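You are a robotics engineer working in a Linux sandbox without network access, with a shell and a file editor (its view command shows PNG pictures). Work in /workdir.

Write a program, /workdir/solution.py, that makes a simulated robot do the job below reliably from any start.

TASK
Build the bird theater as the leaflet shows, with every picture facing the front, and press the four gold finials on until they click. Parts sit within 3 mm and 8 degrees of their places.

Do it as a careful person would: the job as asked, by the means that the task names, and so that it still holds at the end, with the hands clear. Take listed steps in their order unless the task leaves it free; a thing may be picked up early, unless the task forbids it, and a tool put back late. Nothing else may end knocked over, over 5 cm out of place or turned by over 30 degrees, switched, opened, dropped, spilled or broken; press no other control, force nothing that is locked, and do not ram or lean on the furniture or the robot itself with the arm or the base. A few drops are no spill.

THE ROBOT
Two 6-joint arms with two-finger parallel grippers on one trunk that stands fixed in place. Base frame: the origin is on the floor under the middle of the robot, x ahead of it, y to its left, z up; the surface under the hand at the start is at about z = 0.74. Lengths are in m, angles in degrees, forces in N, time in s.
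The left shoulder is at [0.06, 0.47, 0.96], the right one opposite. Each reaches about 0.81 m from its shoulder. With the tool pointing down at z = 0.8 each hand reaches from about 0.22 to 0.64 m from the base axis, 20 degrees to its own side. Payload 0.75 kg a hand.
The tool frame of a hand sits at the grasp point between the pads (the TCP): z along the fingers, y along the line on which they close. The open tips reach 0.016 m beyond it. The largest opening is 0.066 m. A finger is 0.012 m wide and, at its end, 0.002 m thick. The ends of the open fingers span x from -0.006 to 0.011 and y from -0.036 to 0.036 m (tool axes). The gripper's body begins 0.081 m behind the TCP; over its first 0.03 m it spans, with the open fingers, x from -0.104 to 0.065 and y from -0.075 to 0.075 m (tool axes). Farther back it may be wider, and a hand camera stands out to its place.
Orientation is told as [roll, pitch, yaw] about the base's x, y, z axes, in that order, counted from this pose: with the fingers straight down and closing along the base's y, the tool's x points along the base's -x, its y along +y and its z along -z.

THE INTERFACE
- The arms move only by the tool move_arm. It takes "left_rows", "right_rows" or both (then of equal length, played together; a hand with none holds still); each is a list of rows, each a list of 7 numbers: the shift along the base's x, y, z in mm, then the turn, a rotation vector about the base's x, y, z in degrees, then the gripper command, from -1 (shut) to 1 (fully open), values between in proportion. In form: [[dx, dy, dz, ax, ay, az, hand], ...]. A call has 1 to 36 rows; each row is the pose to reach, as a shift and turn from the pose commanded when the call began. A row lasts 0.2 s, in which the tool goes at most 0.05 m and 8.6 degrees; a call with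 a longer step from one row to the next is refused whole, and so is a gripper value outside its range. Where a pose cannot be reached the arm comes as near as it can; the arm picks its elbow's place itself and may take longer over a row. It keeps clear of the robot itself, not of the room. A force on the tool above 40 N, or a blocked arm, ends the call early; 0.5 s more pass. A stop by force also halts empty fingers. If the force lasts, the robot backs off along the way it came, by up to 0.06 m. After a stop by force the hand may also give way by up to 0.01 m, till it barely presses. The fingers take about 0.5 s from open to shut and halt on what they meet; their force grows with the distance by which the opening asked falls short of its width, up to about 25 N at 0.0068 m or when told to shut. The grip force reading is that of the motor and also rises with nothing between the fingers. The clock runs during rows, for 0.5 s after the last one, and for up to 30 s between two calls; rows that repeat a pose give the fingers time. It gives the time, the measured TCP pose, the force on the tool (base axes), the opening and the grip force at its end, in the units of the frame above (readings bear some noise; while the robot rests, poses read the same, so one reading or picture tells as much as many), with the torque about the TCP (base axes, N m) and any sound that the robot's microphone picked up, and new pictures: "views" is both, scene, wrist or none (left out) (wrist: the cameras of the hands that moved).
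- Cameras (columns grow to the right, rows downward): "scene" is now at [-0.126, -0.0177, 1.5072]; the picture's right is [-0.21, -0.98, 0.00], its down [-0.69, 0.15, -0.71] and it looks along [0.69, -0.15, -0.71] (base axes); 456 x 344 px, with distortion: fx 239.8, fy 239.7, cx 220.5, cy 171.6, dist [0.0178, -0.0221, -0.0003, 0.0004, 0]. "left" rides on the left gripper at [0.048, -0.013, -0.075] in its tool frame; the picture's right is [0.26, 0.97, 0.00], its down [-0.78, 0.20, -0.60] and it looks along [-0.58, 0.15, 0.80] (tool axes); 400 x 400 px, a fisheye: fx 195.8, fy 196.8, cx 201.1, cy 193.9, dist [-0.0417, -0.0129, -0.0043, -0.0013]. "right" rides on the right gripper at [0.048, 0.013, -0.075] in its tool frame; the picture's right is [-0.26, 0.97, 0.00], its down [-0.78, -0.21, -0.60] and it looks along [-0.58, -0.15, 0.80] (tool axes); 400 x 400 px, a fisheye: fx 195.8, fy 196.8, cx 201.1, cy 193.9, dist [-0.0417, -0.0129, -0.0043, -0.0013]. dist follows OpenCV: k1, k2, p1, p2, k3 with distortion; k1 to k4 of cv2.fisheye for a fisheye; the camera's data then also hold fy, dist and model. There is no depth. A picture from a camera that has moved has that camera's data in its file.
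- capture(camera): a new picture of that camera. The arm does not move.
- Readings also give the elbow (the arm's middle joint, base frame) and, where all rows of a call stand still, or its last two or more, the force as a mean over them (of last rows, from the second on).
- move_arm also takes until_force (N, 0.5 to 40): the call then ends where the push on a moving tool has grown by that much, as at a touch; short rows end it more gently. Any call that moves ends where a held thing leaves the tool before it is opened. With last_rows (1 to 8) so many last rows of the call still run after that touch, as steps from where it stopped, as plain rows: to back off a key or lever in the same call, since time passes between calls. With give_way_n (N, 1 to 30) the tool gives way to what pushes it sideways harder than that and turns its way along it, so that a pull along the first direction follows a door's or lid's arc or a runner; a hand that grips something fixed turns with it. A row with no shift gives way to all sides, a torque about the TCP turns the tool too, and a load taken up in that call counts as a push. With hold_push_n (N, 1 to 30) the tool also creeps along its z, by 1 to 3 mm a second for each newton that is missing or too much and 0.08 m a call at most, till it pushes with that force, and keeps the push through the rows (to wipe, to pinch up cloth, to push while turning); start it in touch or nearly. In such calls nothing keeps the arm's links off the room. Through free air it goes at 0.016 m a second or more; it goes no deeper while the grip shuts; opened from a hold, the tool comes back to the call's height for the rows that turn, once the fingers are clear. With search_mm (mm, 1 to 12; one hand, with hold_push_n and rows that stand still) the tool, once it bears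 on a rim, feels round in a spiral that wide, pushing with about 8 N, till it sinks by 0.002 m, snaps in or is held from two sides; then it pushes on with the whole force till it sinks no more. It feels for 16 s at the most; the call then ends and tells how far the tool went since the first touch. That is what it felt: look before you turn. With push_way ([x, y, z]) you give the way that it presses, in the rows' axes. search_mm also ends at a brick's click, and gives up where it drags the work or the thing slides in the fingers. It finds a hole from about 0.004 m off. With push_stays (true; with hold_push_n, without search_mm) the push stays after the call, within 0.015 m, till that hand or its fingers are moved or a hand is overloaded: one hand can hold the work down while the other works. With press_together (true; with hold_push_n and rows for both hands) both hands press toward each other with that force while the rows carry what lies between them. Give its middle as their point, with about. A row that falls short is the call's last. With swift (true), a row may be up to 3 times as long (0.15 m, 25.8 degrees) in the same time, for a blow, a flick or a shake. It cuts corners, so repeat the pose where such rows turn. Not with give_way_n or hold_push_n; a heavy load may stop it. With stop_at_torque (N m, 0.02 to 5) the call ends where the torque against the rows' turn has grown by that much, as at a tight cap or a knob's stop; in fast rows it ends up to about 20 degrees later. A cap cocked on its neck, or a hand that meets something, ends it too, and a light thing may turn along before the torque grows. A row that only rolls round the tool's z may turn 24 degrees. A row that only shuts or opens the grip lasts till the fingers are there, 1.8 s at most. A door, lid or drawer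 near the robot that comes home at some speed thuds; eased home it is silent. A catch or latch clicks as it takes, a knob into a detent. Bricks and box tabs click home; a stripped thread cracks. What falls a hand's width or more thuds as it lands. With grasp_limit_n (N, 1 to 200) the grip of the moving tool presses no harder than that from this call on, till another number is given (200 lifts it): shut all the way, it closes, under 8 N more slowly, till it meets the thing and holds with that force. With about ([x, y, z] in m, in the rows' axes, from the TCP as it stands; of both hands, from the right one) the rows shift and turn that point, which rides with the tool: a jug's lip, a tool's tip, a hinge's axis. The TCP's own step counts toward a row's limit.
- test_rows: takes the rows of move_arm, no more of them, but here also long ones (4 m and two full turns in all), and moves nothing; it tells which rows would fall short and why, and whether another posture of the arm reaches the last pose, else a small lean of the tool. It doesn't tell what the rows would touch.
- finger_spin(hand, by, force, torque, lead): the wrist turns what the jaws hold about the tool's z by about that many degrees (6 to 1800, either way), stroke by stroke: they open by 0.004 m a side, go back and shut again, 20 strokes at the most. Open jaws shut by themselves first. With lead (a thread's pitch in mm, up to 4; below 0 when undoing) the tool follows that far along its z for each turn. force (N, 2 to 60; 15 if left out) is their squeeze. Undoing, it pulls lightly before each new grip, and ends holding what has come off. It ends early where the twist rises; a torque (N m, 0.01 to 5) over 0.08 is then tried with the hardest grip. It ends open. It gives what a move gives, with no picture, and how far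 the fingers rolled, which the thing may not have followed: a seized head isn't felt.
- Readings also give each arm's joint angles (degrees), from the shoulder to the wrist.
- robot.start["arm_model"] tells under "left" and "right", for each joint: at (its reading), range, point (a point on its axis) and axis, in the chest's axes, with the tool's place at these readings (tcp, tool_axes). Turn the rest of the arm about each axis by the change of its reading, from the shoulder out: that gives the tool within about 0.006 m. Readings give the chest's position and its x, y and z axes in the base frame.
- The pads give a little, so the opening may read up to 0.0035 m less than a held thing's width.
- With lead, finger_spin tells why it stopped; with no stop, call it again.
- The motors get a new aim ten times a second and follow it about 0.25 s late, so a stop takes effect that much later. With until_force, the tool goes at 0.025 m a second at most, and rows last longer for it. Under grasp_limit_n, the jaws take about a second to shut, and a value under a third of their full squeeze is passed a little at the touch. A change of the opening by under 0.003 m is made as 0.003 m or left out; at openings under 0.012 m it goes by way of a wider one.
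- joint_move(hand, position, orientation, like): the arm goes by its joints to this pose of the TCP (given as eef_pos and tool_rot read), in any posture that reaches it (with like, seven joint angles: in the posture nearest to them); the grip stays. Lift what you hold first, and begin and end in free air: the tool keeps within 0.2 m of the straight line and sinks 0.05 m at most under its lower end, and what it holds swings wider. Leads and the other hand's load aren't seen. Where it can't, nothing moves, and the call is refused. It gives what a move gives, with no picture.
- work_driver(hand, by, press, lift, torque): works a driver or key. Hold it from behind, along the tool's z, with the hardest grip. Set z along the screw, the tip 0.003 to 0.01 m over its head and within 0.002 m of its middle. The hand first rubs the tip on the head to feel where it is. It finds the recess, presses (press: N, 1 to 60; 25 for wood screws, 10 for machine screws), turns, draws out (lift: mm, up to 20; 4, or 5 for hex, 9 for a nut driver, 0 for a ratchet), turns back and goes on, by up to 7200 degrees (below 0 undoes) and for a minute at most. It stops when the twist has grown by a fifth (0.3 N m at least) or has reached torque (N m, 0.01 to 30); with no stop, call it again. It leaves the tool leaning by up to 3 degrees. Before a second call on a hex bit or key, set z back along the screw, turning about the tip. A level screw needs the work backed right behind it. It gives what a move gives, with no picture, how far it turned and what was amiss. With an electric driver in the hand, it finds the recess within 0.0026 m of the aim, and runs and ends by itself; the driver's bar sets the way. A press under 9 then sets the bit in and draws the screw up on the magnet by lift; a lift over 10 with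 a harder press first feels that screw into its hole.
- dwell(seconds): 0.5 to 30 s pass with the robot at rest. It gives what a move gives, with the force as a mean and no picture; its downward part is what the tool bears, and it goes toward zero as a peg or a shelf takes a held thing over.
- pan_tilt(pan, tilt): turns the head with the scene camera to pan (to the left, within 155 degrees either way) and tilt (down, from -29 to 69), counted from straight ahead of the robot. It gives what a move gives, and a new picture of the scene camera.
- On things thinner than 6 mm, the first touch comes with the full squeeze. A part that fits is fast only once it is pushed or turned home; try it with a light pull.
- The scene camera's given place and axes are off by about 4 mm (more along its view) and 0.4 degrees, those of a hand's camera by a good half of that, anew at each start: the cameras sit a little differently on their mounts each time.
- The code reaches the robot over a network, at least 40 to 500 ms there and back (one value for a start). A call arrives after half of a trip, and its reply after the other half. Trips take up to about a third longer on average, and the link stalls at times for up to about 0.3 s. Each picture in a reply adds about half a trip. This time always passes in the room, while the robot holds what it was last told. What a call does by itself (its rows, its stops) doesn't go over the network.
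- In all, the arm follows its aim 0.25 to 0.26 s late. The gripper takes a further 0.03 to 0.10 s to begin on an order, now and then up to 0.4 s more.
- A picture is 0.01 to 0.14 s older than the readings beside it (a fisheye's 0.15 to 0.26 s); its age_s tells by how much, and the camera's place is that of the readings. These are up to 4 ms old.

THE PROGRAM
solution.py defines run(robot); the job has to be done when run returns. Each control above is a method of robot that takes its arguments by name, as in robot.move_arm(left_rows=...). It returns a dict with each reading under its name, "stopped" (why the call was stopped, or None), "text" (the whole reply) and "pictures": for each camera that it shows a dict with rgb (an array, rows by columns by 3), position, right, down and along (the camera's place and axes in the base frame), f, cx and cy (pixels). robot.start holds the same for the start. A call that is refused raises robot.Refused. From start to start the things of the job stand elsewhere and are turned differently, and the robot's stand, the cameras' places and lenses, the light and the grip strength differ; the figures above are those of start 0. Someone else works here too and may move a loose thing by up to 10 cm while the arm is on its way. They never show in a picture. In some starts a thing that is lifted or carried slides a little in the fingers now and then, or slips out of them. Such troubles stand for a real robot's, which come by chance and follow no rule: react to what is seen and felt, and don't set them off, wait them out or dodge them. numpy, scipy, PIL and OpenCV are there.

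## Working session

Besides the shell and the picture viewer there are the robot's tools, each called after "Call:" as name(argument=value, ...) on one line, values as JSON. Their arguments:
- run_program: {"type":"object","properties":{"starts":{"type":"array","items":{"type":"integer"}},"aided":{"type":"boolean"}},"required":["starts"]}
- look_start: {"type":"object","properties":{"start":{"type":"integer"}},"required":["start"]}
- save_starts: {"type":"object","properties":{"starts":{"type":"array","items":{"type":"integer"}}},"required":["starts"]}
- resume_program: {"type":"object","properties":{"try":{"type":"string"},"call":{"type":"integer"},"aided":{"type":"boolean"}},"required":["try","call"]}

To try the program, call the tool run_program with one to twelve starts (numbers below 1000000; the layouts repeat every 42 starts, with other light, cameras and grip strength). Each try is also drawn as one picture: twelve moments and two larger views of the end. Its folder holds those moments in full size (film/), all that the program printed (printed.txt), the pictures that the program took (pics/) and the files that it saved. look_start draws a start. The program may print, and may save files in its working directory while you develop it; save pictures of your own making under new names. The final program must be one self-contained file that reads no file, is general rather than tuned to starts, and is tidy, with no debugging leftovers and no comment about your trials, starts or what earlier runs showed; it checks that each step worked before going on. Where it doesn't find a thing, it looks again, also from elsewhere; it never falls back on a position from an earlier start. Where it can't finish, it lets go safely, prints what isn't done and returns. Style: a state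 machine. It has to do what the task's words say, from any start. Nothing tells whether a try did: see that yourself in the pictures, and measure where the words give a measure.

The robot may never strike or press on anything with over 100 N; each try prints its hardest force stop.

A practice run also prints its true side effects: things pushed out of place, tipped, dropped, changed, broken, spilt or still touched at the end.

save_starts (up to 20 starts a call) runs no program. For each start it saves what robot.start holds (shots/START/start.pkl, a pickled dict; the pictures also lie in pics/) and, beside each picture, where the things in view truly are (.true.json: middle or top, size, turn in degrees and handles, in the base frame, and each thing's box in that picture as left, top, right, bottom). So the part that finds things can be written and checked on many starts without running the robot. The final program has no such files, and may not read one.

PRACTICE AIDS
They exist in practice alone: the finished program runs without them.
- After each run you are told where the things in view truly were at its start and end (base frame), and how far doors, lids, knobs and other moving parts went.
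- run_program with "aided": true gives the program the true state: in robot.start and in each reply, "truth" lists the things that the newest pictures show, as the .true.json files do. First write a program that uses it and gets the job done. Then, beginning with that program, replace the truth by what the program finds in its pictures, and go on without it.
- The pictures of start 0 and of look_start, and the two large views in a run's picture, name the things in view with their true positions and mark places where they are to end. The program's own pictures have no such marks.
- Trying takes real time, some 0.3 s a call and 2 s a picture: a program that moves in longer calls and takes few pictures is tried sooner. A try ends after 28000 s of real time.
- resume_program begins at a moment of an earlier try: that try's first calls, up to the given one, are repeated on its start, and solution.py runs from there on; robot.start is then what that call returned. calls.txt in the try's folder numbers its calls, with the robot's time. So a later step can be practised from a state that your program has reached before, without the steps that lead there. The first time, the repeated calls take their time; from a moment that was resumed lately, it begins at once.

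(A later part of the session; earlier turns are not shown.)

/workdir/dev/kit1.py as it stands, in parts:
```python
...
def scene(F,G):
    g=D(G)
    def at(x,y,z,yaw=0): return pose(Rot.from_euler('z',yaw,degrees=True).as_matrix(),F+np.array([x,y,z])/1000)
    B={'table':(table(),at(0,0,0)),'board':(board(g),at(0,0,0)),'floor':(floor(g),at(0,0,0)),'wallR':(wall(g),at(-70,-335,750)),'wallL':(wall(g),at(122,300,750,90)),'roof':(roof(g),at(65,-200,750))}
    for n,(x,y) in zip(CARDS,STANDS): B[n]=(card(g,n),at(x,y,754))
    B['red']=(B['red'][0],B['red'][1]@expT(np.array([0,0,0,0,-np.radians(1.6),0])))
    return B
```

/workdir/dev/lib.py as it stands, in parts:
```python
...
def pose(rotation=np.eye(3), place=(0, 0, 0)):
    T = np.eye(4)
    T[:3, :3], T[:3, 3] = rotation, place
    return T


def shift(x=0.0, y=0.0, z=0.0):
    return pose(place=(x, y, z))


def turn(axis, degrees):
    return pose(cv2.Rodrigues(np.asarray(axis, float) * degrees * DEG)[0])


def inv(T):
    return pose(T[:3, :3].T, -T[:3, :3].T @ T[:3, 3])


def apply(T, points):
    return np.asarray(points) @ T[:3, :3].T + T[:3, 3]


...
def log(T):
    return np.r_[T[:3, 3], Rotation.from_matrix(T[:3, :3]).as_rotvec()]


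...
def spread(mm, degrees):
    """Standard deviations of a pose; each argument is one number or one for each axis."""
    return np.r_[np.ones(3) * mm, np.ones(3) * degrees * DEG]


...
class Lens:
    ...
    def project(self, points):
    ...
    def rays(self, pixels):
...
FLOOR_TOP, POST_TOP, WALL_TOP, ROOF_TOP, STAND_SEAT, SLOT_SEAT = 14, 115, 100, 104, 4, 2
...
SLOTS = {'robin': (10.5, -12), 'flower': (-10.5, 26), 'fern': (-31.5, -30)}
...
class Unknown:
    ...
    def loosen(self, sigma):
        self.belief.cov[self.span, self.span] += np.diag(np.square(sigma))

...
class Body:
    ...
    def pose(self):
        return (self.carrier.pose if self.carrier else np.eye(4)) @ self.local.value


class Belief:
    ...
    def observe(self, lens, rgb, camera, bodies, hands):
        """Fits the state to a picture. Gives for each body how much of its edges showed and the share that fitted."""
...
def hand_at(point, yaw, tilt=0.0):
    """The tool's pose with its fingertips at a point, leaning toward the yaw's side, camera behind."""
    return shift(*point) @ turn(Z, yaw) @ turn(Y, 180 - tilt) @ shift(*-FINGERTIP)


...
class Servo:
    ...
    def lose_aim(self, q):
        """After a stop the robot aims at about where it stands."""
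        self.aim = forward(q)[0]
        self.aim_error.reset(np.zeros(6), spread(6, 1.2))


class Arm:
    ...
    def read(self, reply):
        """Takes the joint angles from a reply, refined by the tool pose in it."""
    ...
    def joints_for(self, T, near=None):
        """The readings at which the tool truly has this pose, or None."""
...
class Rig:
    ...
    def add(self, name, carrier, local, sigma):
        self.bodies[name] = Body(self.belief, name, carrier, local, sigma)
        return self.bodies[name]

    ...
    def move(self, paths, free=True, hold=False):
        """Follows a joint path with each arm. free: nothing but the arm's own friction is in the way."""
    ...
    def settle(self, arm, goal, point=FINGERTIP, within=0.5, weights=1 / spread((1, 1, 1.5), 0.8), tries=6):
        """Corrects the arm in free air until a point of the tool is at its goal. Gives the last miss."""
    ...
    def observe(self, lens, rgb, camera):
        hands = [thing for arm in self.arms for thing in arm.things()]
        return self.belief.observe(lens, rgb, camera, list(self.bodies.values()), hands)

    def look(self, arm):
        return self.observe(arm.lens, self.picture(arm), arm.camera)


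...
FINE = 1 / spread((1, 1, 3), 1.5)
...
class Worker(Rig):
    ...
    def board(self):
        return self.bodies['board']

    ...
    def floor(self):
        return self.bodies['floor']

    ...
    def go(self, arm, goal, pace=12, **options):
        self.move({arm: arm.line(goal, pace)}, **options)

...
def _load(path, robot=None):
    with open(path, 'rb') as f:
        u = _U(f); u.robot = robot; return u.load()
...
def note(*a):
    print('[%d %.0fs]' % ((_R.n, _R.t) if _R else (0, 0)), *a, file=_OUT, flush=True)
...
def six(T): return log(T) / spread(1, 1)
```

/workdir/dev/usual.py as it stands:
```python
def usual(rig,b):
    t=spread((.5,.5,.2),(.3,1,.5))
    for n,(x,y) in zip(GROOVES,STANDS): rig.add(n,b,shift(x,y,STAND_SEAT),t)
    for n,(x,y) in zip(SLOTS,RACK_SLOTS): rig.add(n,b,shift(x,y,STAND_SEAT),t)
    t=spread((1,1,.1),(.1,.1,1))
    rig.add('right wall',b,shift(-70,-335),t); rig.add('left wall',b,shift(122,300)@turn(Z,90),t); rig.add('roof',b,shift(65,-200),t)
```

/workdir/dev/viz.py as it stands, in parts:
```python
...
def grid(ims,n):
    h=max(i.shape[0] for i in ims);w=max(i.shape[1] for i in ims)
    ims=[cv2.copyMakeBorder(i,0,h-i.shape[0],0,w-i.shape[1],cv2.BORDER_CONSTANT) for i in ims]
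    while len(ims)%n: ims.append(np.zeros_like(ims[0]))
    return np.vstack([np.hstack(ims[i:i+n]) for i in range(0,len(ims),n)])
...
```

View /workdir/w/a.png

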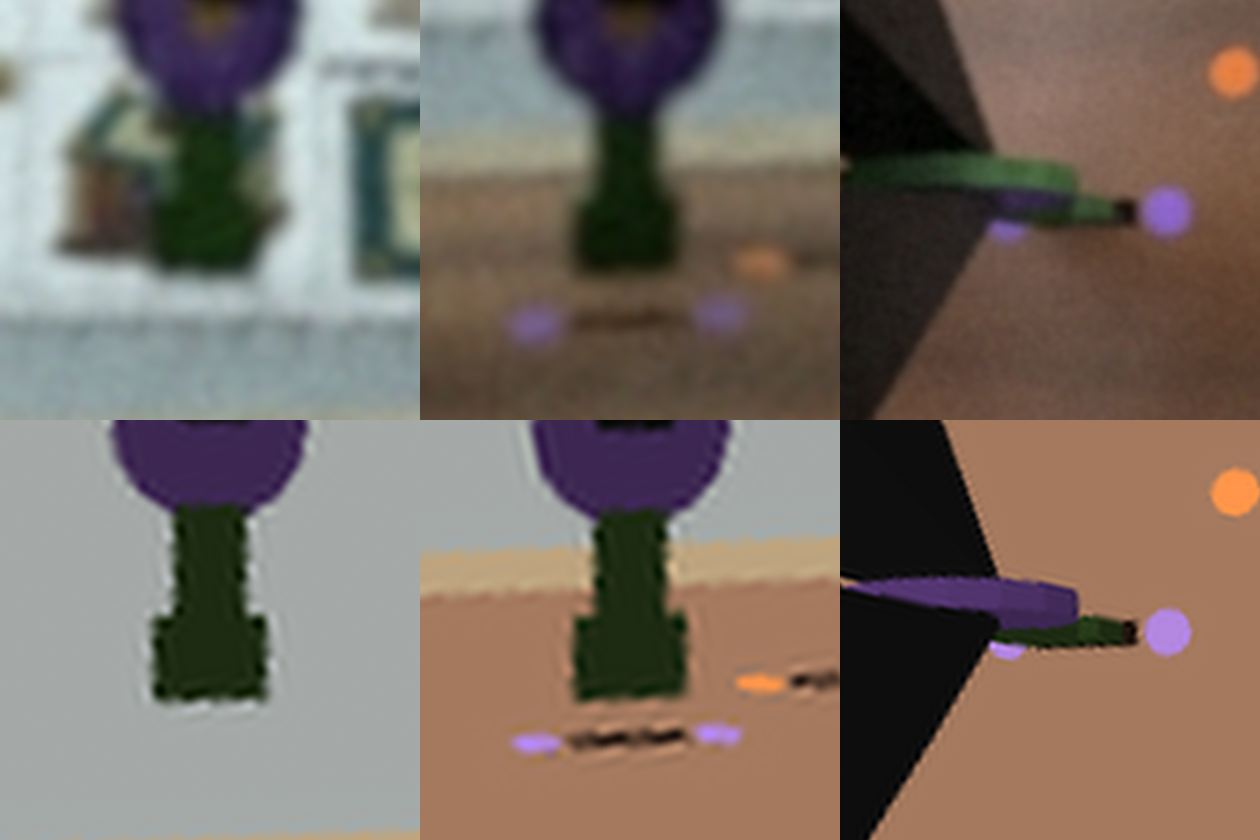

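```bash
cd /workdir/dev; cat > e10.py <<'E'
def main(robot):
    w=_load('/workdir/runs/013_start0/snap/hover_46.pkl',robot)
    arm,obs=w.right,w.left; part=arm.held
    w.board.local.loosen(spread((1,1,1),(.2,.6,.2)))
    for n,b in w.bodies.items():
        if n not in('board','floor','flower'): b.local.loosen(spread((2,2,.1),(.1,1.5,2)) if 'wall' in n or n=='roof' else spread(.3,(.1,1.5,.5)))
    w.look(arm); w.look(obs)
    goal=lambda: w.floor.pose@shift(*SLOTS['flower'],FLOOR_TOP)
    rel=lambda: six(inv(goal())@part.pose)
    rng=np.random.default_rng(0)
    for i in range(26):
        off=rng.uniform(-1.3,1.3,2)
        at=lambda z: goal()@shift(*off,z)@inv(part.local.value)
        w.go(arm,at(2.5),4,free=i==0)
        w.settle(arm,at(2.5),part.local.value[:3,3],.6,FINE,3)
        a=rel()
        w.go(arm,shift(z=-7.5)@arm.pose,1.5,free=False,hold=True); b=rel()
        note('TAP',off,'before',a,'after',b,robot.last['right_ft_force'],'IN' if b[2]<-2 else '')
        if i%9==8: w.look(arm); w.look(obs); note(six(part.local.value))
        w.go(arm,shift(z=3.5-b[2])@arm.pose,2,free=False)
E
./mk usual.py e10.py
```

```text
(no output)
```

Call:
resume_program(try="013_start0", call=46, aided=true)

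```text
start 0: the program ran to its end; ended at 382 s after 135 calls; force stops 0; side effects: th bloom is still touched; picture: runs/016_start0/film.png
truly, at the start (base frame, m): grooved wall middle [0.616, 0.22, 0.793], turned -180.0 degrees; grooved wall middle [0.425, -0.414, 0.793], turned 90.0 degrees; sky card middle [0.59, 0.085, 0.796], turned -90.0 degrees; green hedge card middle [0.53, 0.22, 0.796], turned -90.0 degrees; yellow leaf card middle [0.485, 0.085, 0.796], turned -90.0 degrees; brown leaf card middle [0.405, 0.22, 0.796], turned -90.0 degrees; red curtain card middle [0.379, 0.085, 0.797], turned -90.0 degrees; robin cutout middle [0.385, -0.214, 0.785], turned -90.0 degrees; purple flower cutout middle [0.385, -0.275, 0.78], turned -90.0 degrees; fern cutout middle [0.385, -0.335, 0.778], turned -90.0 degrees; theater roof middle [0.56, -0.28, 0.761], turned -90.0 degrees; gold finial middle [0.447, -0.205, 0.761], turned -90.0 degrees; gold finial middle [0.467, -0.253, 0.758], turned -131.0 degrees; gold finial middle [0.447, -0.301, 0.761], turned -90.0 degrees; gold finial middle [0.447, -0.349, 0.761], turned -90.0 degrees; theater floor middle [0.495, -0.08, 0.807], turned -90.0 degrees
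truly, at the end (base frame, m): grooved wall middle [0.521, 0.189, 0.793], turned -180.0 degrees; grooved wall middle [0.334, -0.446, 0.791], turned 90.0 degrees; sky card middle [0.496, 0.054, 0.796], turned -90.0 degrees; green hedge card middle [0.435, 0.189, 0.796], turned -90.0 degrees; yellow leaf card middle [0.391, 0.053, 0.795], turned -90.0 degrees; brown leaf card middle [0.309, 0.188, 0.795], turned -90.0 degrees; red curtain card middle [0.286, 0.053, 0.794], turned -90.0 degrees; robin cutout middle [0.293, -0.247, 0.783], turned -90.0 degrees; purple flower cutout middle [0.393, -0.086, 0.793], turned -89.0 degrees; fern cutout middle [0.294, -0.367, 0.776], turned -90.0 degrees; theater roof middle [0.469, -0.311, 0.761], turned -90.0 degrees; gold finial middle [0.355, -0.237, 0.76], turned -90.0 degrees; gold finial middle [0.373, -0.283, 0.757], turned 150.0 degrees; gold finial middle [0.356, -0.333, 0.76], turned -90.0 degrees; gold finial middle [0.356, -0.381, 0.76], turned -90.0 degrees; theater floor middle [0.402, -0.112, 0.806], turned -90.0 degrees
```

```bash
cd /workdir/runs/016_start0; cat out.txt | cut -c1-200
```

```text
[1 0s]   look right jump 0.3mm 0.09deg 0.2s board:134/0.56 floor:223/0.70 red:30/0.20 flower:25/0.63
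[2 0s]   look left jump 0.3mm 0.06deg 0.2s board:391/0.63 floor:230/0.62 sky:19/0.53 green:24/0.74 yellow:53/0.68 brown:37/0.45 red:118/0.47 robin:37/0.76 flower:36/0.72 fern:20/0.82 rightW:89/0.69 ro
[5 102s] TAP [ 0.36 -0.6 ] before [ 0.66 -0.9   3.23 -0.19 -0.07  0.32] after [ 1.12 -0.11  0.01  0.17 -0.27  0.33] [-0.8, -1.7, 11.1] 
[11 114s] TAP [-1.19 -1.26] before [-0.54 -2.68  3.08 -0.23  0.11  0.25] after [ 0.22 -2.63  0.07 -0.05 -0.18  0.3 ] [-1.1, -0.4, 11.7] 
[17 127s] TAP [0.81 1.07] before [ 0.52  0.38  2.56  0.11  0.06 -0.13] after [-0.79 -0.93 -5.54  0.03  0.11 -0.09] [-2.0, -1.2, 2.8] IN
[21 136s] TAP [0.28 0.6 ] before [ 0.8   0.37  2.31 -0.05  0.04 -0.09] after [ 1.6   1.53 -0.05  0.35 -0.06 -0.09] [2.1, 1.3, 15.8] 
[27 149s] TAP [0.11 1.13] before [ 0.41  1.13  2.48  0.07  0.04 -0.08] after [-1.15 -0.62 -6.92 -0.18  0.31 -0.16] [-2.5, -1.9, 2.1] IN
[33 162s] TAP [ 0.82 -1.29] before [ 0.62 -0.79  2.33  0.07  0.31  0.24] after [-0.93 -0.62 -5.27  0.12  0.38  0.25] [-0.6, 0.1, 2.1] IN
[36 170s] TAP [ 0.93 -1.21] before [ 1.09 -1.62  3.39 -0.18  0.04 -0.08] after [ 1.98 -1.07 -0.05 -0.04 -0.18 -0.07] [0.2, 0.9, 14.1] 
[39 177s] TAP [ 0.6  -0.84] before [ 1.04 -0.93  2.77  0.02  0.01  0.04] after [ 2.21 -0.6  -0.21  0.36 -0.45  0.09] [2.9, 2.6, 15.5] 
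[45 190s] TAP [0.94 0.11] before [0.72 0.22 3.16 0.22 0.18 0.07] after [ 1.41  0.63 -0.07  0.37  0.02  0.1 ] [-1.1, -1.1, 10.7] 
[46 190s]   look right jump 0.2mm 0.11deg 0.1s board:123/0.50 floor:227/0.69 red:46/0.33 flower:18/0.49
[47 190s]   look left jump 0.4mm 0.03deg 0.1s board:409/0.61 floor:230/0.61 sky:19/0.51 green:28/0.72 yellow:51/0.65 brown:36/0.54 red:120/0.48 robin:39/0.77 flower:33/0.77 fern:20/0.82 rightW:87/0.70
[47 190s] [   3.93    0.13   56.37  127.64 -126.45   -0.95]
[53 203s] TAP [-0.52 -0.2 ] before [-0.88 -0.52  2.15  0.03  0.3  -0.11] after [-1.13 -1.57 -0.39 -0.    0.22 -0.1 ] [-5.0, -6.2, 7.9] 
[57 212s] TAP [-1.23 -0.98] before [-1.05 -0.61  2.89  0.41  0.2  -0.06] after [-0.21 -0.8  -0.41  0.39  0.05 -0.01] [-0.5, -0.1, 13.6] 
[61 221s] TAP [0.44 0.38] before [ 0.26 -0.05  2.59 -0.1   0.18 -0.16] after [-1.04 -0.51 -5.12 -0.19  0.37 -0.18] [-1.0, -1.2, 2.7] IN
[67 235s] TAP [ 0.3 -0.3] before [ 1.17 -0.37  1.38 -0.17  0.11  0.29] after [ 2.25  0.23 -0.2   0.11 -0.24  0.34] [-0.4, -0.5, 12.1] 
[73 248s] TAP [1.29 1.25] before [ 1.45  1.19  3.63 -0.19  0.23 -0.05] after [ 2.98  1.86 -0.3   0.06 -0.21  0.03] [1.0, 0.5, 15.0] 
[79 260s] TAP [0.48 0.39] before [ 1.04  1.12  2.48  0.23 -0.23 -0.07] after [ 1.31  2.24 -0.46  0.56 -0.18 -0.17] [1.4, 1.0, 14.6] 
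[85 274s] TAP [ 0.49 -0.29] before [ 0.25  0.05  2.02 -0.15  0.18 -0.04] after [ 1.27  0.59 -0.29  0.06 -0.09 -0.04] [0.1, 0.0, 11.6] 
[88 281s] TAP [-0.95  0.58] before [-1.07  0.2   2.58 -0.11  0.09  0.1 ] after [-0.6   0.66 -0.34  0.12 -0.13  0.13] [-4.6, -5.2, 8.3] 
[94 294s] TAP [ 0.07 -0.49] before [ 0.44 -0.52  3.2  -0.14 -0.04 -0.04] after [ 1.91  0.2  -0.5   0.14 -0.51  0.05] [0.9, 1.2, 13.4] 
[95 294s]   look right jump 0.3mm 0.09deg 0.2s board:133/0.54 floor:230/0.71 red:51/0.39 flower:20/0.49
[96 294s]   look left jump 0.2mm 0.03deg 0.2s board:409/0.63 floor:230/0.62 sky:18/0.52 green:28/0.68 yellow:51/0.66 brown:37/0.53 red:124/0.48 robin:37/0.78 flower:29/0.78 fern:17/0.84 rightW:86/0.70
[96 294s] [   3.92    0.16   56.42  127.6  -126.49   -0.92]
[102 308s] TAP [-0.04  1.01] before [-0.41  0.14  2.87 -0.31  0.25 -0.42] after [-0.37  0.14 -5.56 -0.17  0.04 -0.29] [0.8, 0.5, 2.1] IN
[108 321s] TAP [ 1.13 -0.37] before [ 0.19 -1.45  2.19 -0.13  0.11 -0.31] after [ 1.96 -0.39 -0.55  0.24 -0.35 -0.26] [-0.8, -1.1, 12.7] 
[111 328s] TAP [ 0.19 -0.46] before [ 0.6  -0.31  3.24  0.24 -0.08  0.06] after [ 1.72  0.44 -0.51  0.51 -0.46  0.13] [0.8, 0.9, 12.5] 
[116 339s] TAP [ 0.25 -0.42] before [ 0.54 -0.27  2.59  0.21 -0.28  0.11] after [-0.19 -0.31 -6.84  0.25 -0.32  0.16] [-2.8, -1.2, 1.2] IN
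[119 347s] TAP [-0.28  1.01] before [-0.54  0.77  2.72 -0.01 -0.   -0.25] after [-0.09  1.32 -0.42  0.3  -0.09 -0.32] [-0.3, -1.6, 12.3] 
[124 357s] TAP [-0.71  0.32] before [-1.12  0.19  2.34 -0.08  0.08  0.11] after [-0.59  1.05 -0.48  0.11  0.    0.07] [-1.3, -1.4, 10.7] 
[129 368s] TAP [-1.08  0.86] before [-0.93  0.76  3.03 -0.04  0.04 -0.13] after [-1.55  0.14 -0.25 -0.11  0.12 -0.08] [-3.9, -4.7, 9.5] 
[134 379s] TAP [ 0.75 -0.68] before [ 1.01 -0.87  3.4  -0.27 -0.18 -0.16] after [ 0.94 -0.98 -0.56 -0.31 -0.19 -0.1 ] [-3.7, -3.6, 8.4] 
```

```bash
cd /workdir/dev; cat > e10.py <<'E'
def main(robot):
    w=_load('/workdir/runs/013_start0/snap/hover_46.pkl',robot)
    arm,obs=w.right,w.left; part=arm.held
    w.board.local.loosen(spread((1,1,1),(.2,.6,.2)))
    for n,b in w.bodies.items():
        if n not in('board','floor','flower'): b.local.loosen(spread((2,2,.1),(.1,1.5,2)) if 'wall' in n or n=='roof' else spread(.3,(.1,1.5,.5)))
    w.look(arm); w.look(obs)
    goal=lambda: w.floor.pose@shift(*SLOTS['flower'],FLOOR_TOP)
    rel=lambda: six(inv(goal())@part.pose)
    rng=np.random.default_rng(0)
    for i in range(36):
        mode=i%2 if i<28 else 2
        off=rng.uniform(-1.5,1.5,2)
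        at=lambda x,y,z,t=0: goal()@shift(off[0]+x,off[1]+y,z)@turn(X,t)@inv(part.local.value)
        def run(pts,**k): w.move({arm:[arm.joints_for(at(*p),arm.q) for p in pts]},free=False,**k)
        t=7 if mode==1 else 0; y0=1.5 if mode==1 else 0
        w.go(arm,at(0,y0,4,t),4,free=False)
        w.settle(arm,at(0,y0,4,t),part.local.value[:3,3],.9,FINE,1)
        a=rel()
        if mode==0:
            run([(0,0,z) for z in (2.5,1,-.5,-2)]); b=rel()
            s=np.linspace(0,1,32)[1:]
            run([(3.2*np.sin(8*np.pi*u)*min(1,4*u,8*(1-u)),2.5*np.sin(2*np.pi*u),-2.5) for u in s],hold=True); c=rel()
            run([(0,0,z) for z in (-4,-5.5)],hold=True)
        elif mode==1:
            run([(0,y0,z,t) for z in (2.5,1,-.5,-1.5)]); b=rel()
            run([(x,y0,-2,t) for x in (1,2,3,3.5,2.5,1.5,.5,-.5,-1.5,-2.5,-3.5,-2.5,-1.5,-.5,0)],hold=True); c=rel()
            run([(0,y,-2.5,t) for y in (1,0,-1,-2,-3)]+[(0,-3+3*u,-2.5-3*u,t*(1-u)) for u in np.linspace(0,1,8)],hold=True)
        else:
            run([(0,0,z) for z in (2.5,1,0)]); b=c=rel()
            r=robot.move_arm(right_rows=[[0,0,0,0,0,0,-1]]*3,hold_push_n=4,search_mm=4)
            for x in w.arms: x.read(r)
            arm.servo.lose_aim(arm.q)
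        d=rel()
        note('TRY',mode,off,'before',a[:3],'touch',b[:3],'mid',c[:3],'end',d,robot.last['right_ft_force'],'IN' if d[2]<-2.5 else '')
        w.go(arm,shift(z=4.5-d[2])@arm.pose,2,free=False)
        if i%7==6 or i==35:
            part.local.loosen(spread(.5,2)); w.look(arm); w.look(obs); note(six(inv(hand_at((0,0,40),90))@inv(part.local.value)))
E
./mk usual.py e10.py
```

```text
(no output)
```

Call:
resume_program(try="013_start0", call=46, aided=true)

```text
start 0: the program ran to its end; ended at 803 s after 206 calls; force stops 0; side effects: th bloom is still touched; picture: runs/017_start0/film.png
truly, at the start (base frame, m): grooved wall middle [0.616, 0.22, 0.793], turned -180.0 degrees; grooved wall middle [0.425, -0.414, 0.793], turned 90.0 degrees; sky card middle [0.59, 0.085, 0.796], turned -90.0 degrees; green hedge card middle [0.53, 0.22, 0.796], turned -90.0 degrees; yellow leaf card middle [0.485, 0.085, 0.796], turned -90.0 degrees; brown leaf card middle [0.405, 0.22, 0.796], turned -90.0 degrees; red curtain card middle [0.379, 0.085, 0.797], turned -90.0 degrees; robin cutout middle [0.385, -0.214, 0.785], turned -90.0 degrees; purple flower cutout middle [0.385, -0.275, 0.78], turned -90.0 degrees; fern cutout middle [0.385, -0.335, 0.778], turned -90.0 degrees; theater roof middle [0.56, -0.28, 0.761], turned -90.0 degrees; gold finial middle [0.447, -0.205, 0.761], turned -90.0 degrees; gold finial middle [0.467, -0.253, 0.758], turned -131.0 degrees; gold finial middle [0.447, -0.301, 0.761], turned -90.0 degrees; gold finial middle [0.447, -0.349, 0.761], turned -90.0 degrees; theater floor middle [0.495, -0.08, 0.807], turned -90.0 degrees
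truly, at the end (base frame, m): grooved wall middle [0.521, 0.189, 0.793], turned -180.0 degrees; grooved wall middle [0.334, -0.446, 0.791], turned 90.0 degrees; sky card middle [0.496, 0.054, 0.796], turned -90.0 degrees; green hedge card middle [0.435, 0.189, 0.796], turned -90.0 degrees; yellow leaf card middle [0.391, 0.053, 0.795], turned -90.0 degrees; brown leaf card middle [0.31, 0.188, 0.795], turned -90.0 degrees; red curtain card middle [0.286, 0.053, 0.794], turned -90.0 degrees; robin cutout middle [0.293, -0.247, 0.783], turned -90.0 degrees; purple flower cutout middle [0.394, -0.081, 0.805], turned -90.0 degrees; fern cutout middle [0.293, -0.367, 0.776], turned -90.0 degrees; theater roof middle [0.469, -0.311, 0.761], turned -90.0 degrees; gold finial middle [0.355, -0.237, 0.76], turned -90.0 degrees; gold finial middle [0.372, -0.283, 0.757], turned 150.0 degrees; gold finial middle [0.356, -0.333, 0.76], turned -90.0 degrees; gold finial middle [0.356, -0.381, 0.76], turned -90.0 degrees; theater floor middle [0.402, -0.111, 0.806], turned -90.0 degrees
```

```bash
cd /workdir/runs/017_start0; cat out.txt | grep -v look | cut -c1-260
```

```text
[5 100s]   CLEAR right things -2@20 hands 81@12 of 31
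[7 110s] TRY 0 [ 0.41 -0.69] before [ 1.15 -0.52  4.19] touch [1.12 0.36 0.29] mid [-0.02 -0.87 -2.52] end [ 0.37 -0.98 -6.27 -0.09  0.03 -0.08] [2.1, 1.0, 1.1] IN
[10 119s]   CLEAR right things -3@10 hands 84@10 of 15
[11 124s]   CLEAR right things -5@12 hands 80@12 of 13
[12 128s] TRY 1 [-1.38 -1.45] before [-1.95  0.54  3.66] touch [-1.15  0.83  0.98] mid [-1.13  0.73  0.93] end [ 0.67 -1.46 -0.12  0.29 -0.58 -0.27] [-6.1, -8.4, 7.6] 
[16 137s]   CLEAR right things -2@20 hands 80@12 of 31
[18 147s] TRY 0 [0.94 1.24] before [1.55 1.94 4.75] touch [1.42 0.89 0.06] mid [ 0.98  0.58 -2.08] end [ 0.4   1.28 -5.77 -0.06  0.26  0.15] [2.0, 1.6, 2.8] IN
[21 156s]   CLEAR right things -3@10 hands 85@10 of 15
[22 160s]   CLEAR right things -5@12 hands 81@12 of 13
[23 165s] TRY 1 [0.32 0.69] before [0.04 2.76 3.83] touch [-0.05  1.18  0.62] mid [-0.46  1.59 -2.71] end [ 0.2  -0.28 -5.64  0.05  0.04  0.25] [-6.0, -6.6, 0.8] IN
[27 174s]   CLEAR right things -2@20 hands 80@12 of 31
[29 184s] TRY 0 [0.13 1.31] before [-0.67  1.73  3.81] touch [0.96 0.19 0.55] mid [-0.54  0.55 -2.33] end [-0.67  0.09 -7.17 -0.15  0.13  0.09] [0.1, 0.6, 1.6] IN
[33 195s]   CLEAR right things -3@10 hands 86@10 of 15
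[34 200s]   CLEAR right things -5@12 hands 82@12 of 13
[35 204s] TRY 1 [ 0.95 -1.49] before [0.77 0.02 3.36] touch [-0.71 -0.95 -0.2 ] mid [ 0.09 -0.06 -1.63] end [ 0.04 -0.96 -3.95  0.08 -0.09  0.17] [-5.0, -5.1, 1.5] IN
[39 213s]   CLEAR right things -2@20 hands 81@12 of 31
[41 223s] TRY 0 [ 1.07 -1.4 ] before [ 1.01 -2.03  4.51] touch [ 0.23 -1.3  -1.29] mid [-0.23 -1.27 -3.1 ] end [ 0.19 -1.29 -4.93  0.04  0.06  0.06] [-1.0, 0.0, 1.7] IN
[44 226s] [-0.06 -0.7   0.22 -0.58 -0.45 -0.23]
[46 233s]   CLEAR right things -3@10 hands 86@10 of 15
[47 238s]   CLEAR right things -5@12 hands 83@12 of 13
[48 242s] TRY 1 [ 0.69 -0.97] before [0.06 0.21 3.57] touch [-0.12  0.54  0.64] mid [-1.02  0.57 -2.19] end [ 0.4  -1.42 -4.65 -0.09 -0.05 -0.02] [-5.5, -7.5, 0.6] IN
[52 251s]   CLEAR right things -2@20 hands 82@12 of 31
[54 261s] TRY 0 [1.09 0.12] before [ 0.85 -0.22  5.13] touch [1.24 0.03 0.12] mid [ 0.7  -0.97 -1.64] end [ 0.47 -0.61 -5.7   0.04 -0.01 -0.27] [1.9, 1.3, 1.4] IN
[57 270s]   CLEAR right things -3@10 hands 85@10 of 15
[58 275s]   CLEAR right things -5@12 hands 81@12 of 13
[59 279s] TRY 1 [-0.6  -0.23] before [-1.06  1.94  3.68] touch [-0.01  2.25  0.74] mid [-0.76  0.48 -1.98] end [-1.1  -0.71 -5.63  0.23  0.14  0.08] [-5.8, -6.9, 0.6] IN
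[63 288s]   CLEAR right things -2@20 hands 80@12 of 31
[65 298s] TRY 0 [-1.42 -1.13] before [-1.62 -1.5   3.73] touch [-1.1  -1.41  0.05] mid [-0.79 -1.29 -2.89] end [-1.01 -1.13 -6.79  0.23 -0.23  0.05] [1.9, 1.5, 1.9] IN
[68 307s]   CLEAR right things -3@10 hands 86@10 of 15
[69 312s]   CLEAR right things -5@12 hands 82@12 of 13
[70 316s] TRY 1 [0.51 0.44] before [0.27 2.54 3.89] touch [0.37 2.57 0.68] mid [-0.45  2.27 -1.  ] end [ 0.72 -0.52 -5.35  0.01 -0.19 -0.04] [-5.9, -8.0, 1.7] IN
[73 324s]   CLEAR right things -2@20 hands 81@12 of 31
[75 334s] TRY 0 [ 0.35 -0.35] before [ 0.84 -0.27  4.64] touch [ 0.27 -1.26 -1.31] mid [-0.3  -0.35 -3.08] end [ 0.1  -1.01 -6.46 -0.03 -0.13  0.06] [-0.8, -2.2, 1.5] IN
[79 344s]   CLEAR right things -3@10 hands 86@10 of 15
[80 349s]   CLEAR right things -5@12 hands 83@12 of 13
[81 354s] TRY 1 [1.49 1.44] before [1.25 3.6  3.47] touch [2.21 3.69 0.82] mid [ 0.04  3.55 -1.01] end [ 0.89 -0.14 -5.42 -0.05 -0.11  0.16] [-6.4, -7.4, 0.4] IN
[84 357s] [-0.07 -0.75  0.23 -0.64 -0.25 -0.37]
[86 362s]   CLEAR right things -2@8 hands 81@12 of 31
[88 372s] TRY 0 [0.56 0.45] before [0.42 0.22 4.57] touch [ 1.25 -0.02 -0.45] mid [ 0.01 -0.11 -2.79] end [ 0.23  0.09 -5.84 -0.01 -0.13 -0.14] [1.2, 1.2, 1.3] IN
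[91 381s]   CLEAR right things -3@10 hands 86@10 of 15
[92 386s]   CLEAR right things -5@12 hands 82@12 of 13
[93 390s] TRY 1 [ 0.57 -0.33] before [0.89 1.59 4.21] touch [1.25 1.57 0.43] mid [-0.25  0.7  -2.11] end [ 0.59 -0.83 -5.47  0.04 -0.17 -0.04] [-6.6, -6.5, 0.2] IN
[96 397s]   CLEAR right things -2@8 hands 80@12 of 31
[98 407s] TRY 0 [-1.09  0.66] before [-0.46  0.26  3.82] touch [-1.7  -0.01 -0.13] mid [-1.22 -0.44 -2.16] end [-0.5   0.72 -5.82  0.04 -0.09 -0.18] [0.7, 1.3, 1.0] IN
[102 418s]   CLEAR right things -3@10 hands 86@10 of 15
[103 423s]   CLEAR right things -5@12 hands 82@12 of 13
[104 427s] TRY 1 [ 0.08 -0.57] before [-0.57  0.34  3.66] touch [-0.76 -0.31 -1.61] mid [-0.57  0.25 -1.72] end [-0.33 -0.76 -5.17  0.33  0.03  0.08] [-5.8, -6.6, 1.0] IN
[108 436s]   CLEAR right things -2@8 hands 80@12 of 31
[110 446s] TRY 0 [-0.04  1.17] before [1.37 2.18 4.41] touch [ 0.36  0.93 -0.15] mid [-1.5  -0.18 -2.58] end [-0.44  0.39 -4.98  0.12 -0.23 -0.26] [1.6, 1.0, 1.9] IN
[113 455s]   CLEAR right things -3@10 hands 87@10 of 15
[114 460s]   CLEAR right things -5@12 hands 83@12 of 13
[115 464s] TRY 1 [ 1.3  -0.43] before [0.91 0.42 3.77] touch [0.8  1.02 0.57] mid [0.25 1.66 0.46] end [-0.13 -1.77 -5.71 -0.19  0.13 -0.13] [-5.2, -6.7, -0.1] IN
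[118 471s]   CLEAR right things -2@8 hands 81@12 of 31
[120 481s] TRY 0 [ 0.21 -0.53] before [ 0.12 -0.39  4.29] touch [-0.14 -1.22 -1.07] mid [-1.03 -1.24 -2.79] end [ 0.1  -1.04 -6.95  0.21 -0.18 -0.03] [1.6, 2.6, 2.7] IN
[123 484s] [ 0.23 -0.83  0.16 -0.47 -0.22  0.42]
[125 491s]   CLEAR right things -3@2 hands 86@10 of 15
[126 496s]   CLEAR right things -5@12 hands 82@12 of 13
[127 500s] TRY 1 [ 0.28 -0.49] before [0.54 1.74 3.73] touch [-0.77 -0.38 -0.52] mid [-1.4   0.16 -1.58] end [-0.42 -1.18 -5.51 -0.27  0.09  0.05] [-5.4, -6.9, 0.3] IN
[130 508s]   CLEAR right things -2@8 hands 80@12 of 31
[132 518s] TRY 0 [-0.33  1.17] before [-0.03  0.76  4.02] touch [-1.31  0.76 -0.04] mid [-1.13  0.64 -1.21] end [-0.97 -0.55 -7.4  -0.17  0.    0.24] [1.1, 0.9, 1.8] IN
[136 529s]   CLEAR right things -3@2 hands 85@10 of 15
[137 534s]   CLEAR right things -5@12 hands 81@12 of 13
[138 538s] TRY 1 [-0.82  0.37] before [-0.12  1.59  3.09] touch [-0.96  1.9   0.36] mid [-1.72  1.82 -1.26] end [-0.66 -0.35 -4.56 -0.09  0.02 -0.05] [-5.7, -7.9, 1.1] IN
[141 545s]   CLEAR right things -2@8 hands 79@12 of 31
[143 555s] TRY 0 [-1.25  1.  ] before [-2.    0.95  3.18] touch [-1.85  0.24 -0.18] mid [-1.19 -1.18 -2.84] end [-1.65 -0.11 -5.51 -0.02 -0.01 -0.16] [0.0, -0.8, 2.9] IN
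[146 564s]   CLEAR right things -3@2 hands 86@10 of 15
[147 569s]   CLEAR right things -5@12 hands 83@12 of 13
[148 573s] TRY 1 [ 0.86 -0.78] before [0.49 1.13 4.13] touch [0.93 1.24 0.47] mid [-1.35 -0.08 -2.01] end [ 1.45 -1.78 -0.39  0.03 -0.28 -0.1 ] [-6.3, -9.2, 6.6] 
[152 582s]   CLEAR right things -2@8 hands 82@12 of 31
[154 592s] TRY 0 [ 1.13 -1.32] before [ 1.02 -0.99  4.84] touch [ 1.04 -1.34 -0.24] mid [-0.89 -1.79 -2.09] end [-0.28 -1.37 -5.78  0.03 -0.08  0.04] [0.3, 0.7, 3.8] IN
[157 600s]   CLEAR right things -3@2 hands 85@10 of 15
[158 605s]   CLEAR right things -5@12 hands 82@12 of 13
[159 610s] TRY 1 [-0.49 -1.05] before [-0.75  0.45  2.3 ] touch [-1.7   0.22  0.25] mid [-1.51 -0.33 -2.59] end [-1.35 -1.68 -5.35 -0.13 -0.18  0.22] [-5.5, -6.2, 0.5] IN
[162 613s] [ 0.26 -0.79  0.21 -0.33  0.06  0.43]
[166 626s]   REPLY stopped in row 3 (right hand): it sank and bears again, or is held from two sides; the commanded pose is now the measured one ['the right tool went since the first touch: [-0.0006, -0.0011, -0.0104]', 'stopped in row 3 (right hand): it sank 
[166 626s] TRY 2 [-0.15  0.89] before [0.19 0.97 3.66] touch [-1.27 -0.97  0.32] mid [-1.27 -0.97  0.32] end [  0.99   1.86 -10.82   0.13  -0.31   0.09] [1.2, 1.4, 2.7] IN
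[171 655s]   REPLY None ['the right tool went since the first touch: [-0.007, -0.001, -0.0006]']
[171 655s] TRY 2 [-0.81 -1.34] before [1.21 0.16 8.42] touch [3.01 3.54 6.29] mid [3.01 3.54 6.29] end [ 0.52  7.83 -1.04  2.1  -1.73  0.08] [-6.0, -8.3, 3.8] 
[176 674s]   REPLY stopped in row 3 (right hand): it sank and bears again, or is held from two sides; the commanded pose is now the measured one ['the right tool went since the first touch: [-0.0028, -0.0026, -0.0103]', 'stopped in row 3 (right hand): it sank 
[176 674s] TRY 2 [-0.29 -0.9 ] before [-1.35  4.32  5.95] touch [-0.14  1.24  1.87] mid [-0.14  1.24  1.87] end [  0.57   2.38 -11.5    0.77  -0.86  -0.11] [-0.6, -0.7, 0.3] IN
[181 703s]   REPLY None ['the right tool went since the first touch: [-0.0049, 0.0042, -0.0007]']
[181 703s] TRY 2 [-1.23  0.24] before [ 1.39  3.39 13.05] touch [2.43 4.74 3.56] mid [2.43 4.74 3.56] end [ 2.41 14.75 -1.84  1.89 -1.42 -0.84] [-4.9, -4.3, 5.8] 
[186 725s]   REPLY None ['the right tool went since the first touch: [-0.0056, 0.0077, -0.0005]']
[186 725s] TRY 2 [-0.6   0.52] before [4.26 0.17 6.28] touch [ 3.89  1.63 -0.86] mid [ 3.89  1.63 -0.86] end [ 2.23 13.16 -2.15  0.68 -1.78  0.21] [-6.5, -9.3, 6.1] 
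[191 753s]   REPLY None ['the right tool went since the first touch: [-0.0027, 0.0036, -0.0007]']
[191 753s] TRY 2 [-0.9   1.33] before [0.23 3.64 6.98] touch [ 0.34  3.34 -0.69] mid [ 0.34  3.34 -0.69] end [ 1.4  11.17 -2.95  1.31 -1.03 -0.87] [-6.6, -5.6, 5.3] IN
[196 778s]   REPLY None ['the right tool went since the first touch: [0.0036, -0.0086, -0.0002]']
[196 778s] TRY 2 [-0.4  -1.18] before [ 2.53 -0.1   6.39] touch [2.27 2.22 0.69] mid [2.27 2.22 0.69] end [ 9.82 -1.58 -3.06  1.92 -1.31  0.21] [6.6, 9.2, 7.4] IN
[199 781s] [ 0.72 -0.24  0.82 -0.37 -0.48  0.1 ]
[203 798s]   REPLY stopped in row 3 (right hand): it sank and bears again, or is held from two sides; the commanded pose is now the measured one ['the right tool went since the first touch: [-0.0022, -0.0026, -0.0104]', 'stopped in row 3 (right hand): it sank 
[203 798s] TRY 2 [0.39 1.28] before [-0.66 -0.65  4.2 ] touch [-2.47 -1.49 -0.83] mid [-2.47 -1.49 -0.83] end [  0.73   2.03 -12.74   0.81  -0.92  -0.01] [-0.8, -0.6, 1.6] IN
[206 802s] [ 0.56 -0.31  1.59 -0.36 -0.53  0.21]
```

```bash
cd /workdir/dev
python3 - <<'E'
import pickle,numpy as np,json,glob,collections
L=pickle.load(open('/workdir/runs/014_start0/log.pkl','rb'))
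print(L[2][3]['text']); print({k:v for k,v in L[2][3].items() if k not in('text','truth')})
d=json.load(open(glob.glob('/workdir/shots/1/pics/*scene.true.json')[0])); print([t['name'] for t in (d['things'] if isinstance(d,dict) else d)])
for s in (1,3,15,25,33):
    for f in glob.glob('/workdir/shots/%d/pics/*scene.true.json'%s):
        d=json.load(open(f)); d=d['things'] if isinstance(d,dict) else d
        print(s,[(t['name'],t['centre'],t['yaw']) for t in d if 'roof' in t['name'] or 'floor' in t['name']])
E
cat > t10.py <<'E'
from lib import *
from lib import _load
w,lens,rgb,cam,truth=_load('/workdir/runs/013_start0/obs/0002.pkl')
cv2.imwrite('../w/a.png',cv2.resize(rgb[30:230,140:340,::-1],None,fx=5,fy=5,interpolation=cv2.INTER_CUBIC))
E
python3 t10.py
```

```text
t: 65.9
left_eef_pos: [0.2081, 0.1283, 0.8464]
left_tool_rot: [-5.7, -58.2, -18.0]
left_ft_force: [0.2, 3.3, 2.9]
left_moment: [0.06, 0.15, -0.05]
left_opening: 0.042
left_finger_force: 0.0
left_joint angles: [91.4, 18.3, 0.0, 138.2, -97.2, 52.0, 155.7]
left_elbow: [0.056, 0.319, 1.2261]
left hand out of reach, approached as far as the arm can: row 30 (row 30: the arm would meet the robot's body; short by 0.018 m and 0.0 degrees)
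right_eef_pos: [0.2922, -0.3025, 0.8647]
right_tool_rot: [-1.9, 0.3, 91.2]
right_ft_force: [1.1, 0.5, -0.6]
right_moment: [0.03, -0.02, -0.03]
right_opening: 0.042
right_finger_force: 0.0
right_joint angles: [36.7, -0.9, 0.0, 131.9, -1.8, 47.7, -53.3]
right_elbow: [0.1041, -0.437, 1.2609]
left joints allow a turn about the tool's z of: [0.0, -10.0]
chest position: [-0.0002, 0.0001, 0.9601]
chest axes: [[1.0, 0.0, 0.0], [0.0, 1.0, 0.0], [0.0, 0.0, 1.0]]
head pan, tilt: [-0.1, 52.0]
{'stopped': None, 't': 65.9, 'left_eef_pos': [0.2081, 0.1283, 0.8464], 'left_tool_rot': [-5.7, -58.2, -18.0], 'left_ft_force': [0.2, 3.3, 2.9], 'left_moment': [0.06, 0.15, -0.05], 'left_opening': 0.042, 'left_finger_force': 0.0, 'left_joint angles': [91.4, 18.3, 0.0, 138.2, -97.2, 52.0, 155.7], 'left_elbow': [0.056, 0.319, 1.2261], 'left hand out of reach, approached as far as the arm can': "row 30 (row 30: the arm would meet the robot's body; short by 0.018 m and 0.0 degrees)", 'right_eef_pos': [0.2922, -0.3025, 0.8647], 'right_tool_rot': [-1.9, 0.3, 91.2], 'right_ft_force': [1.1, 0.5, -0.6], 'right_moment': [0.03, -0.02, -0.03], 'right_opening': 0.042, 'right_finger_force': 0.0, 'right_joint angles': [36.7, -0.9, 0.0, 131.9, -1.8, 47.7, -53.3], 'right_elbow': [0.1041, -0.437, 1.2609], "left joints allow a turn about the tool's z of": [0.0, -10.0], 'chest position': [-0.0002, 0.0001, 0.9601], 'chest axes': [[1.0, 0.0, 0.0], [0.0, 1.0, 0.0], [0.0, 0.0, 1.0]], 'head pan, tilt': [-0.1, 52.0]}
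['grooved wall', 'grooved wall', 'sky card', 'green hedge card', 'yellow leaf card', 'brown leaf card', 'red curtain card', 'robin cutout', 'purple flower cutout', 'theater roof', 'gold finial', 'gold finial', 'gold finial', 'folded yellow t-shirt', 'folded yellow t-shirt', 'theater floor']
1 [('theater roof', [0.632, -0.348, 0.761], 2.0), ('theater floor', [0.545, -0.03, 0.807], -90.0)]
3 [('theater roof', [0.559, -0.297, 0.761], -170.0), ('theater floor', [0.495, -0.08, 0.807], -90.0)]
15 [('theater roof', [0.533, -0.222, 0.761], 94.0), ('theater floor', [0.445, 0.07, 0.807], -90.0)]
25 [('theater roof', [0.574, -0.197, 0.761], 2.0), ('theater floor', [0.495, 0.02, 0.807], -90.0)]
33 [('theater roof', [0.667, -0.169, 0.761], 8.0), ('theater floor', [0.595, 0.02, 0.807], -90.0)]
```

View /workdir/w/a.png

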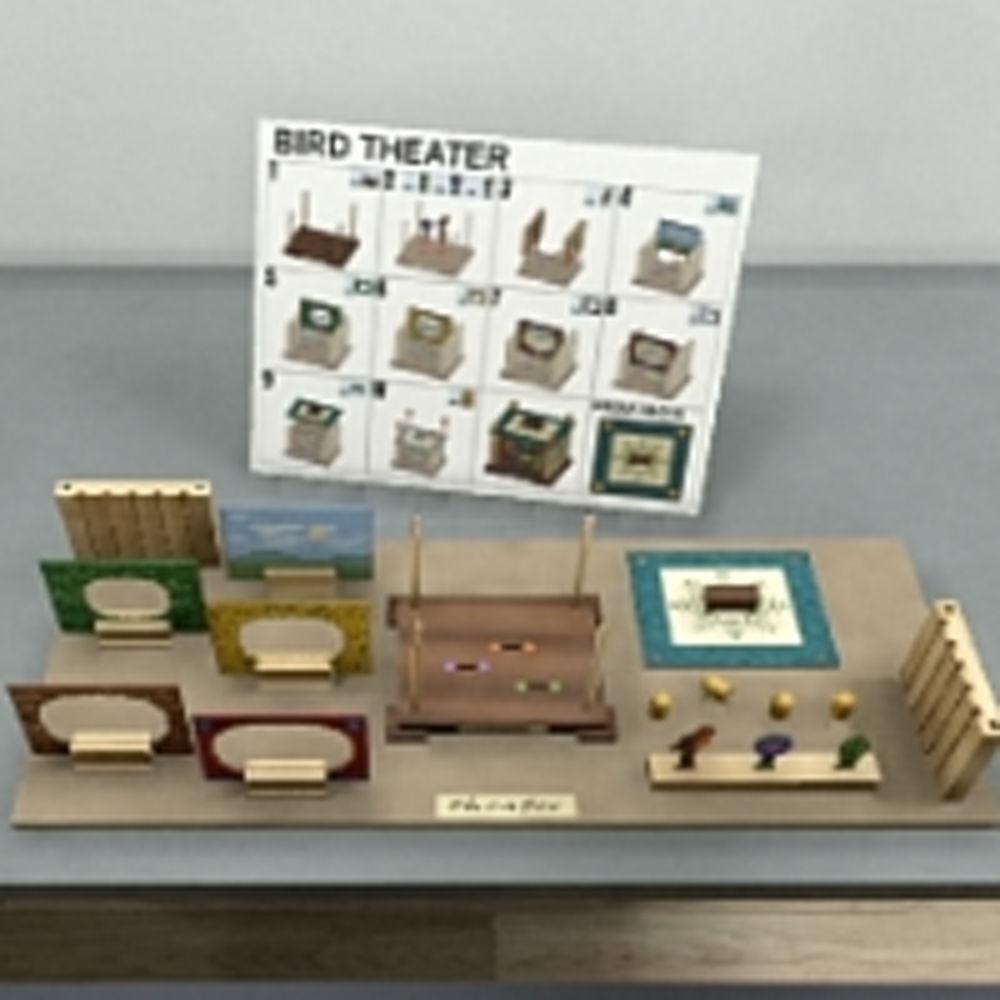

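```bash
cd /workdir/dev; cat > t10.py <<'E'
from lib import *
from lib import _load
import json,glob
w,lens,rgb,cam,truth=_load('/workdir/runs/013_start0/obs/0046.pkl')
w0,lens0,_,cam0,_=_load('/workdir/runs/013_start0/obs/0002.pkl')
eye=cam0.pose
px=(np.array([[250,470],[700,515],[258,118],[760,155]])+.5)/5-.5+[140,30]
R=lens0.rays(px)@eye[:3,:3].T; o=eye[:3,3]
b=[o+r*(742-o[2])/r[2] for r in R[:2]]; d=b[0]-b[1]
t=np.linalg.lstsq(np.stack([R[2],-R[3]],1),d,rcond=None)[0]
print(np.array(b)-[495,-80,750],o+R[2]*t[0]-[495,-80,750],o+R[3]*t[1]-[495,-80,750])
ims=[]
for n in (32,37,39,20,11):
    w,lens,rgb,cam,truth=_load('/workdir/runs/013_start0/obs/%04d.pkl'%n); w.observe(lens,rgb.astype(np.float32),cam)
    u,v=np.meshgrid(np.linspace(85,-85,510),np.linspace(70,-70,420))
    P=apply(inv(cam.pose)@w.bodies['roof'].pose,np.stack([v,u,4+0*u],-1)); m=lens.project(P).astype(np.float32)
    ims.append(cv2.remap(rgb[...,::-1],m[...,0],m[...,1],cv2.INTER_LANCZOS4))
from viz import grid
cv2.imwrite('../w/a.png',grid([ims[0],ims[0][::-1,::-1],ims[4],ims[4][::-1,::-1]],2))
S=set()
for s in range(42):
    L=[]
    for f in glob.glob('/workdir/shots/%d/pics/*.true.json'%s):
        d=json.load(open(f)); L+=d['things'] if isinstance(d,dict) else d
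    fl=[t['centre'] for t in L if t['name']=='theater floor'][0]
    for t in L:
        if not any(k in t['name'] for k in ('card','wall','cutout','theater','finial')): S.add((t['name'],round(t['centre'][0]-fl[0],2),round(t['centre'][1]-fl[1],2),round(t['centre'][2],2)))
print(sorted(S))
E
python3 t10.py
```

```text
[[ 252.63  222.26   -8.  ]
 [ 190.03 -196.26   -8.  ]] [403.85 200.93 251.26] [ 341.24 -217.58  251.23]
[('folded yellow t-shirt', -0.36, 0.86, 0.77), ('folded yellow t-shirt', -0.35, 0.87, 0.75)]
```

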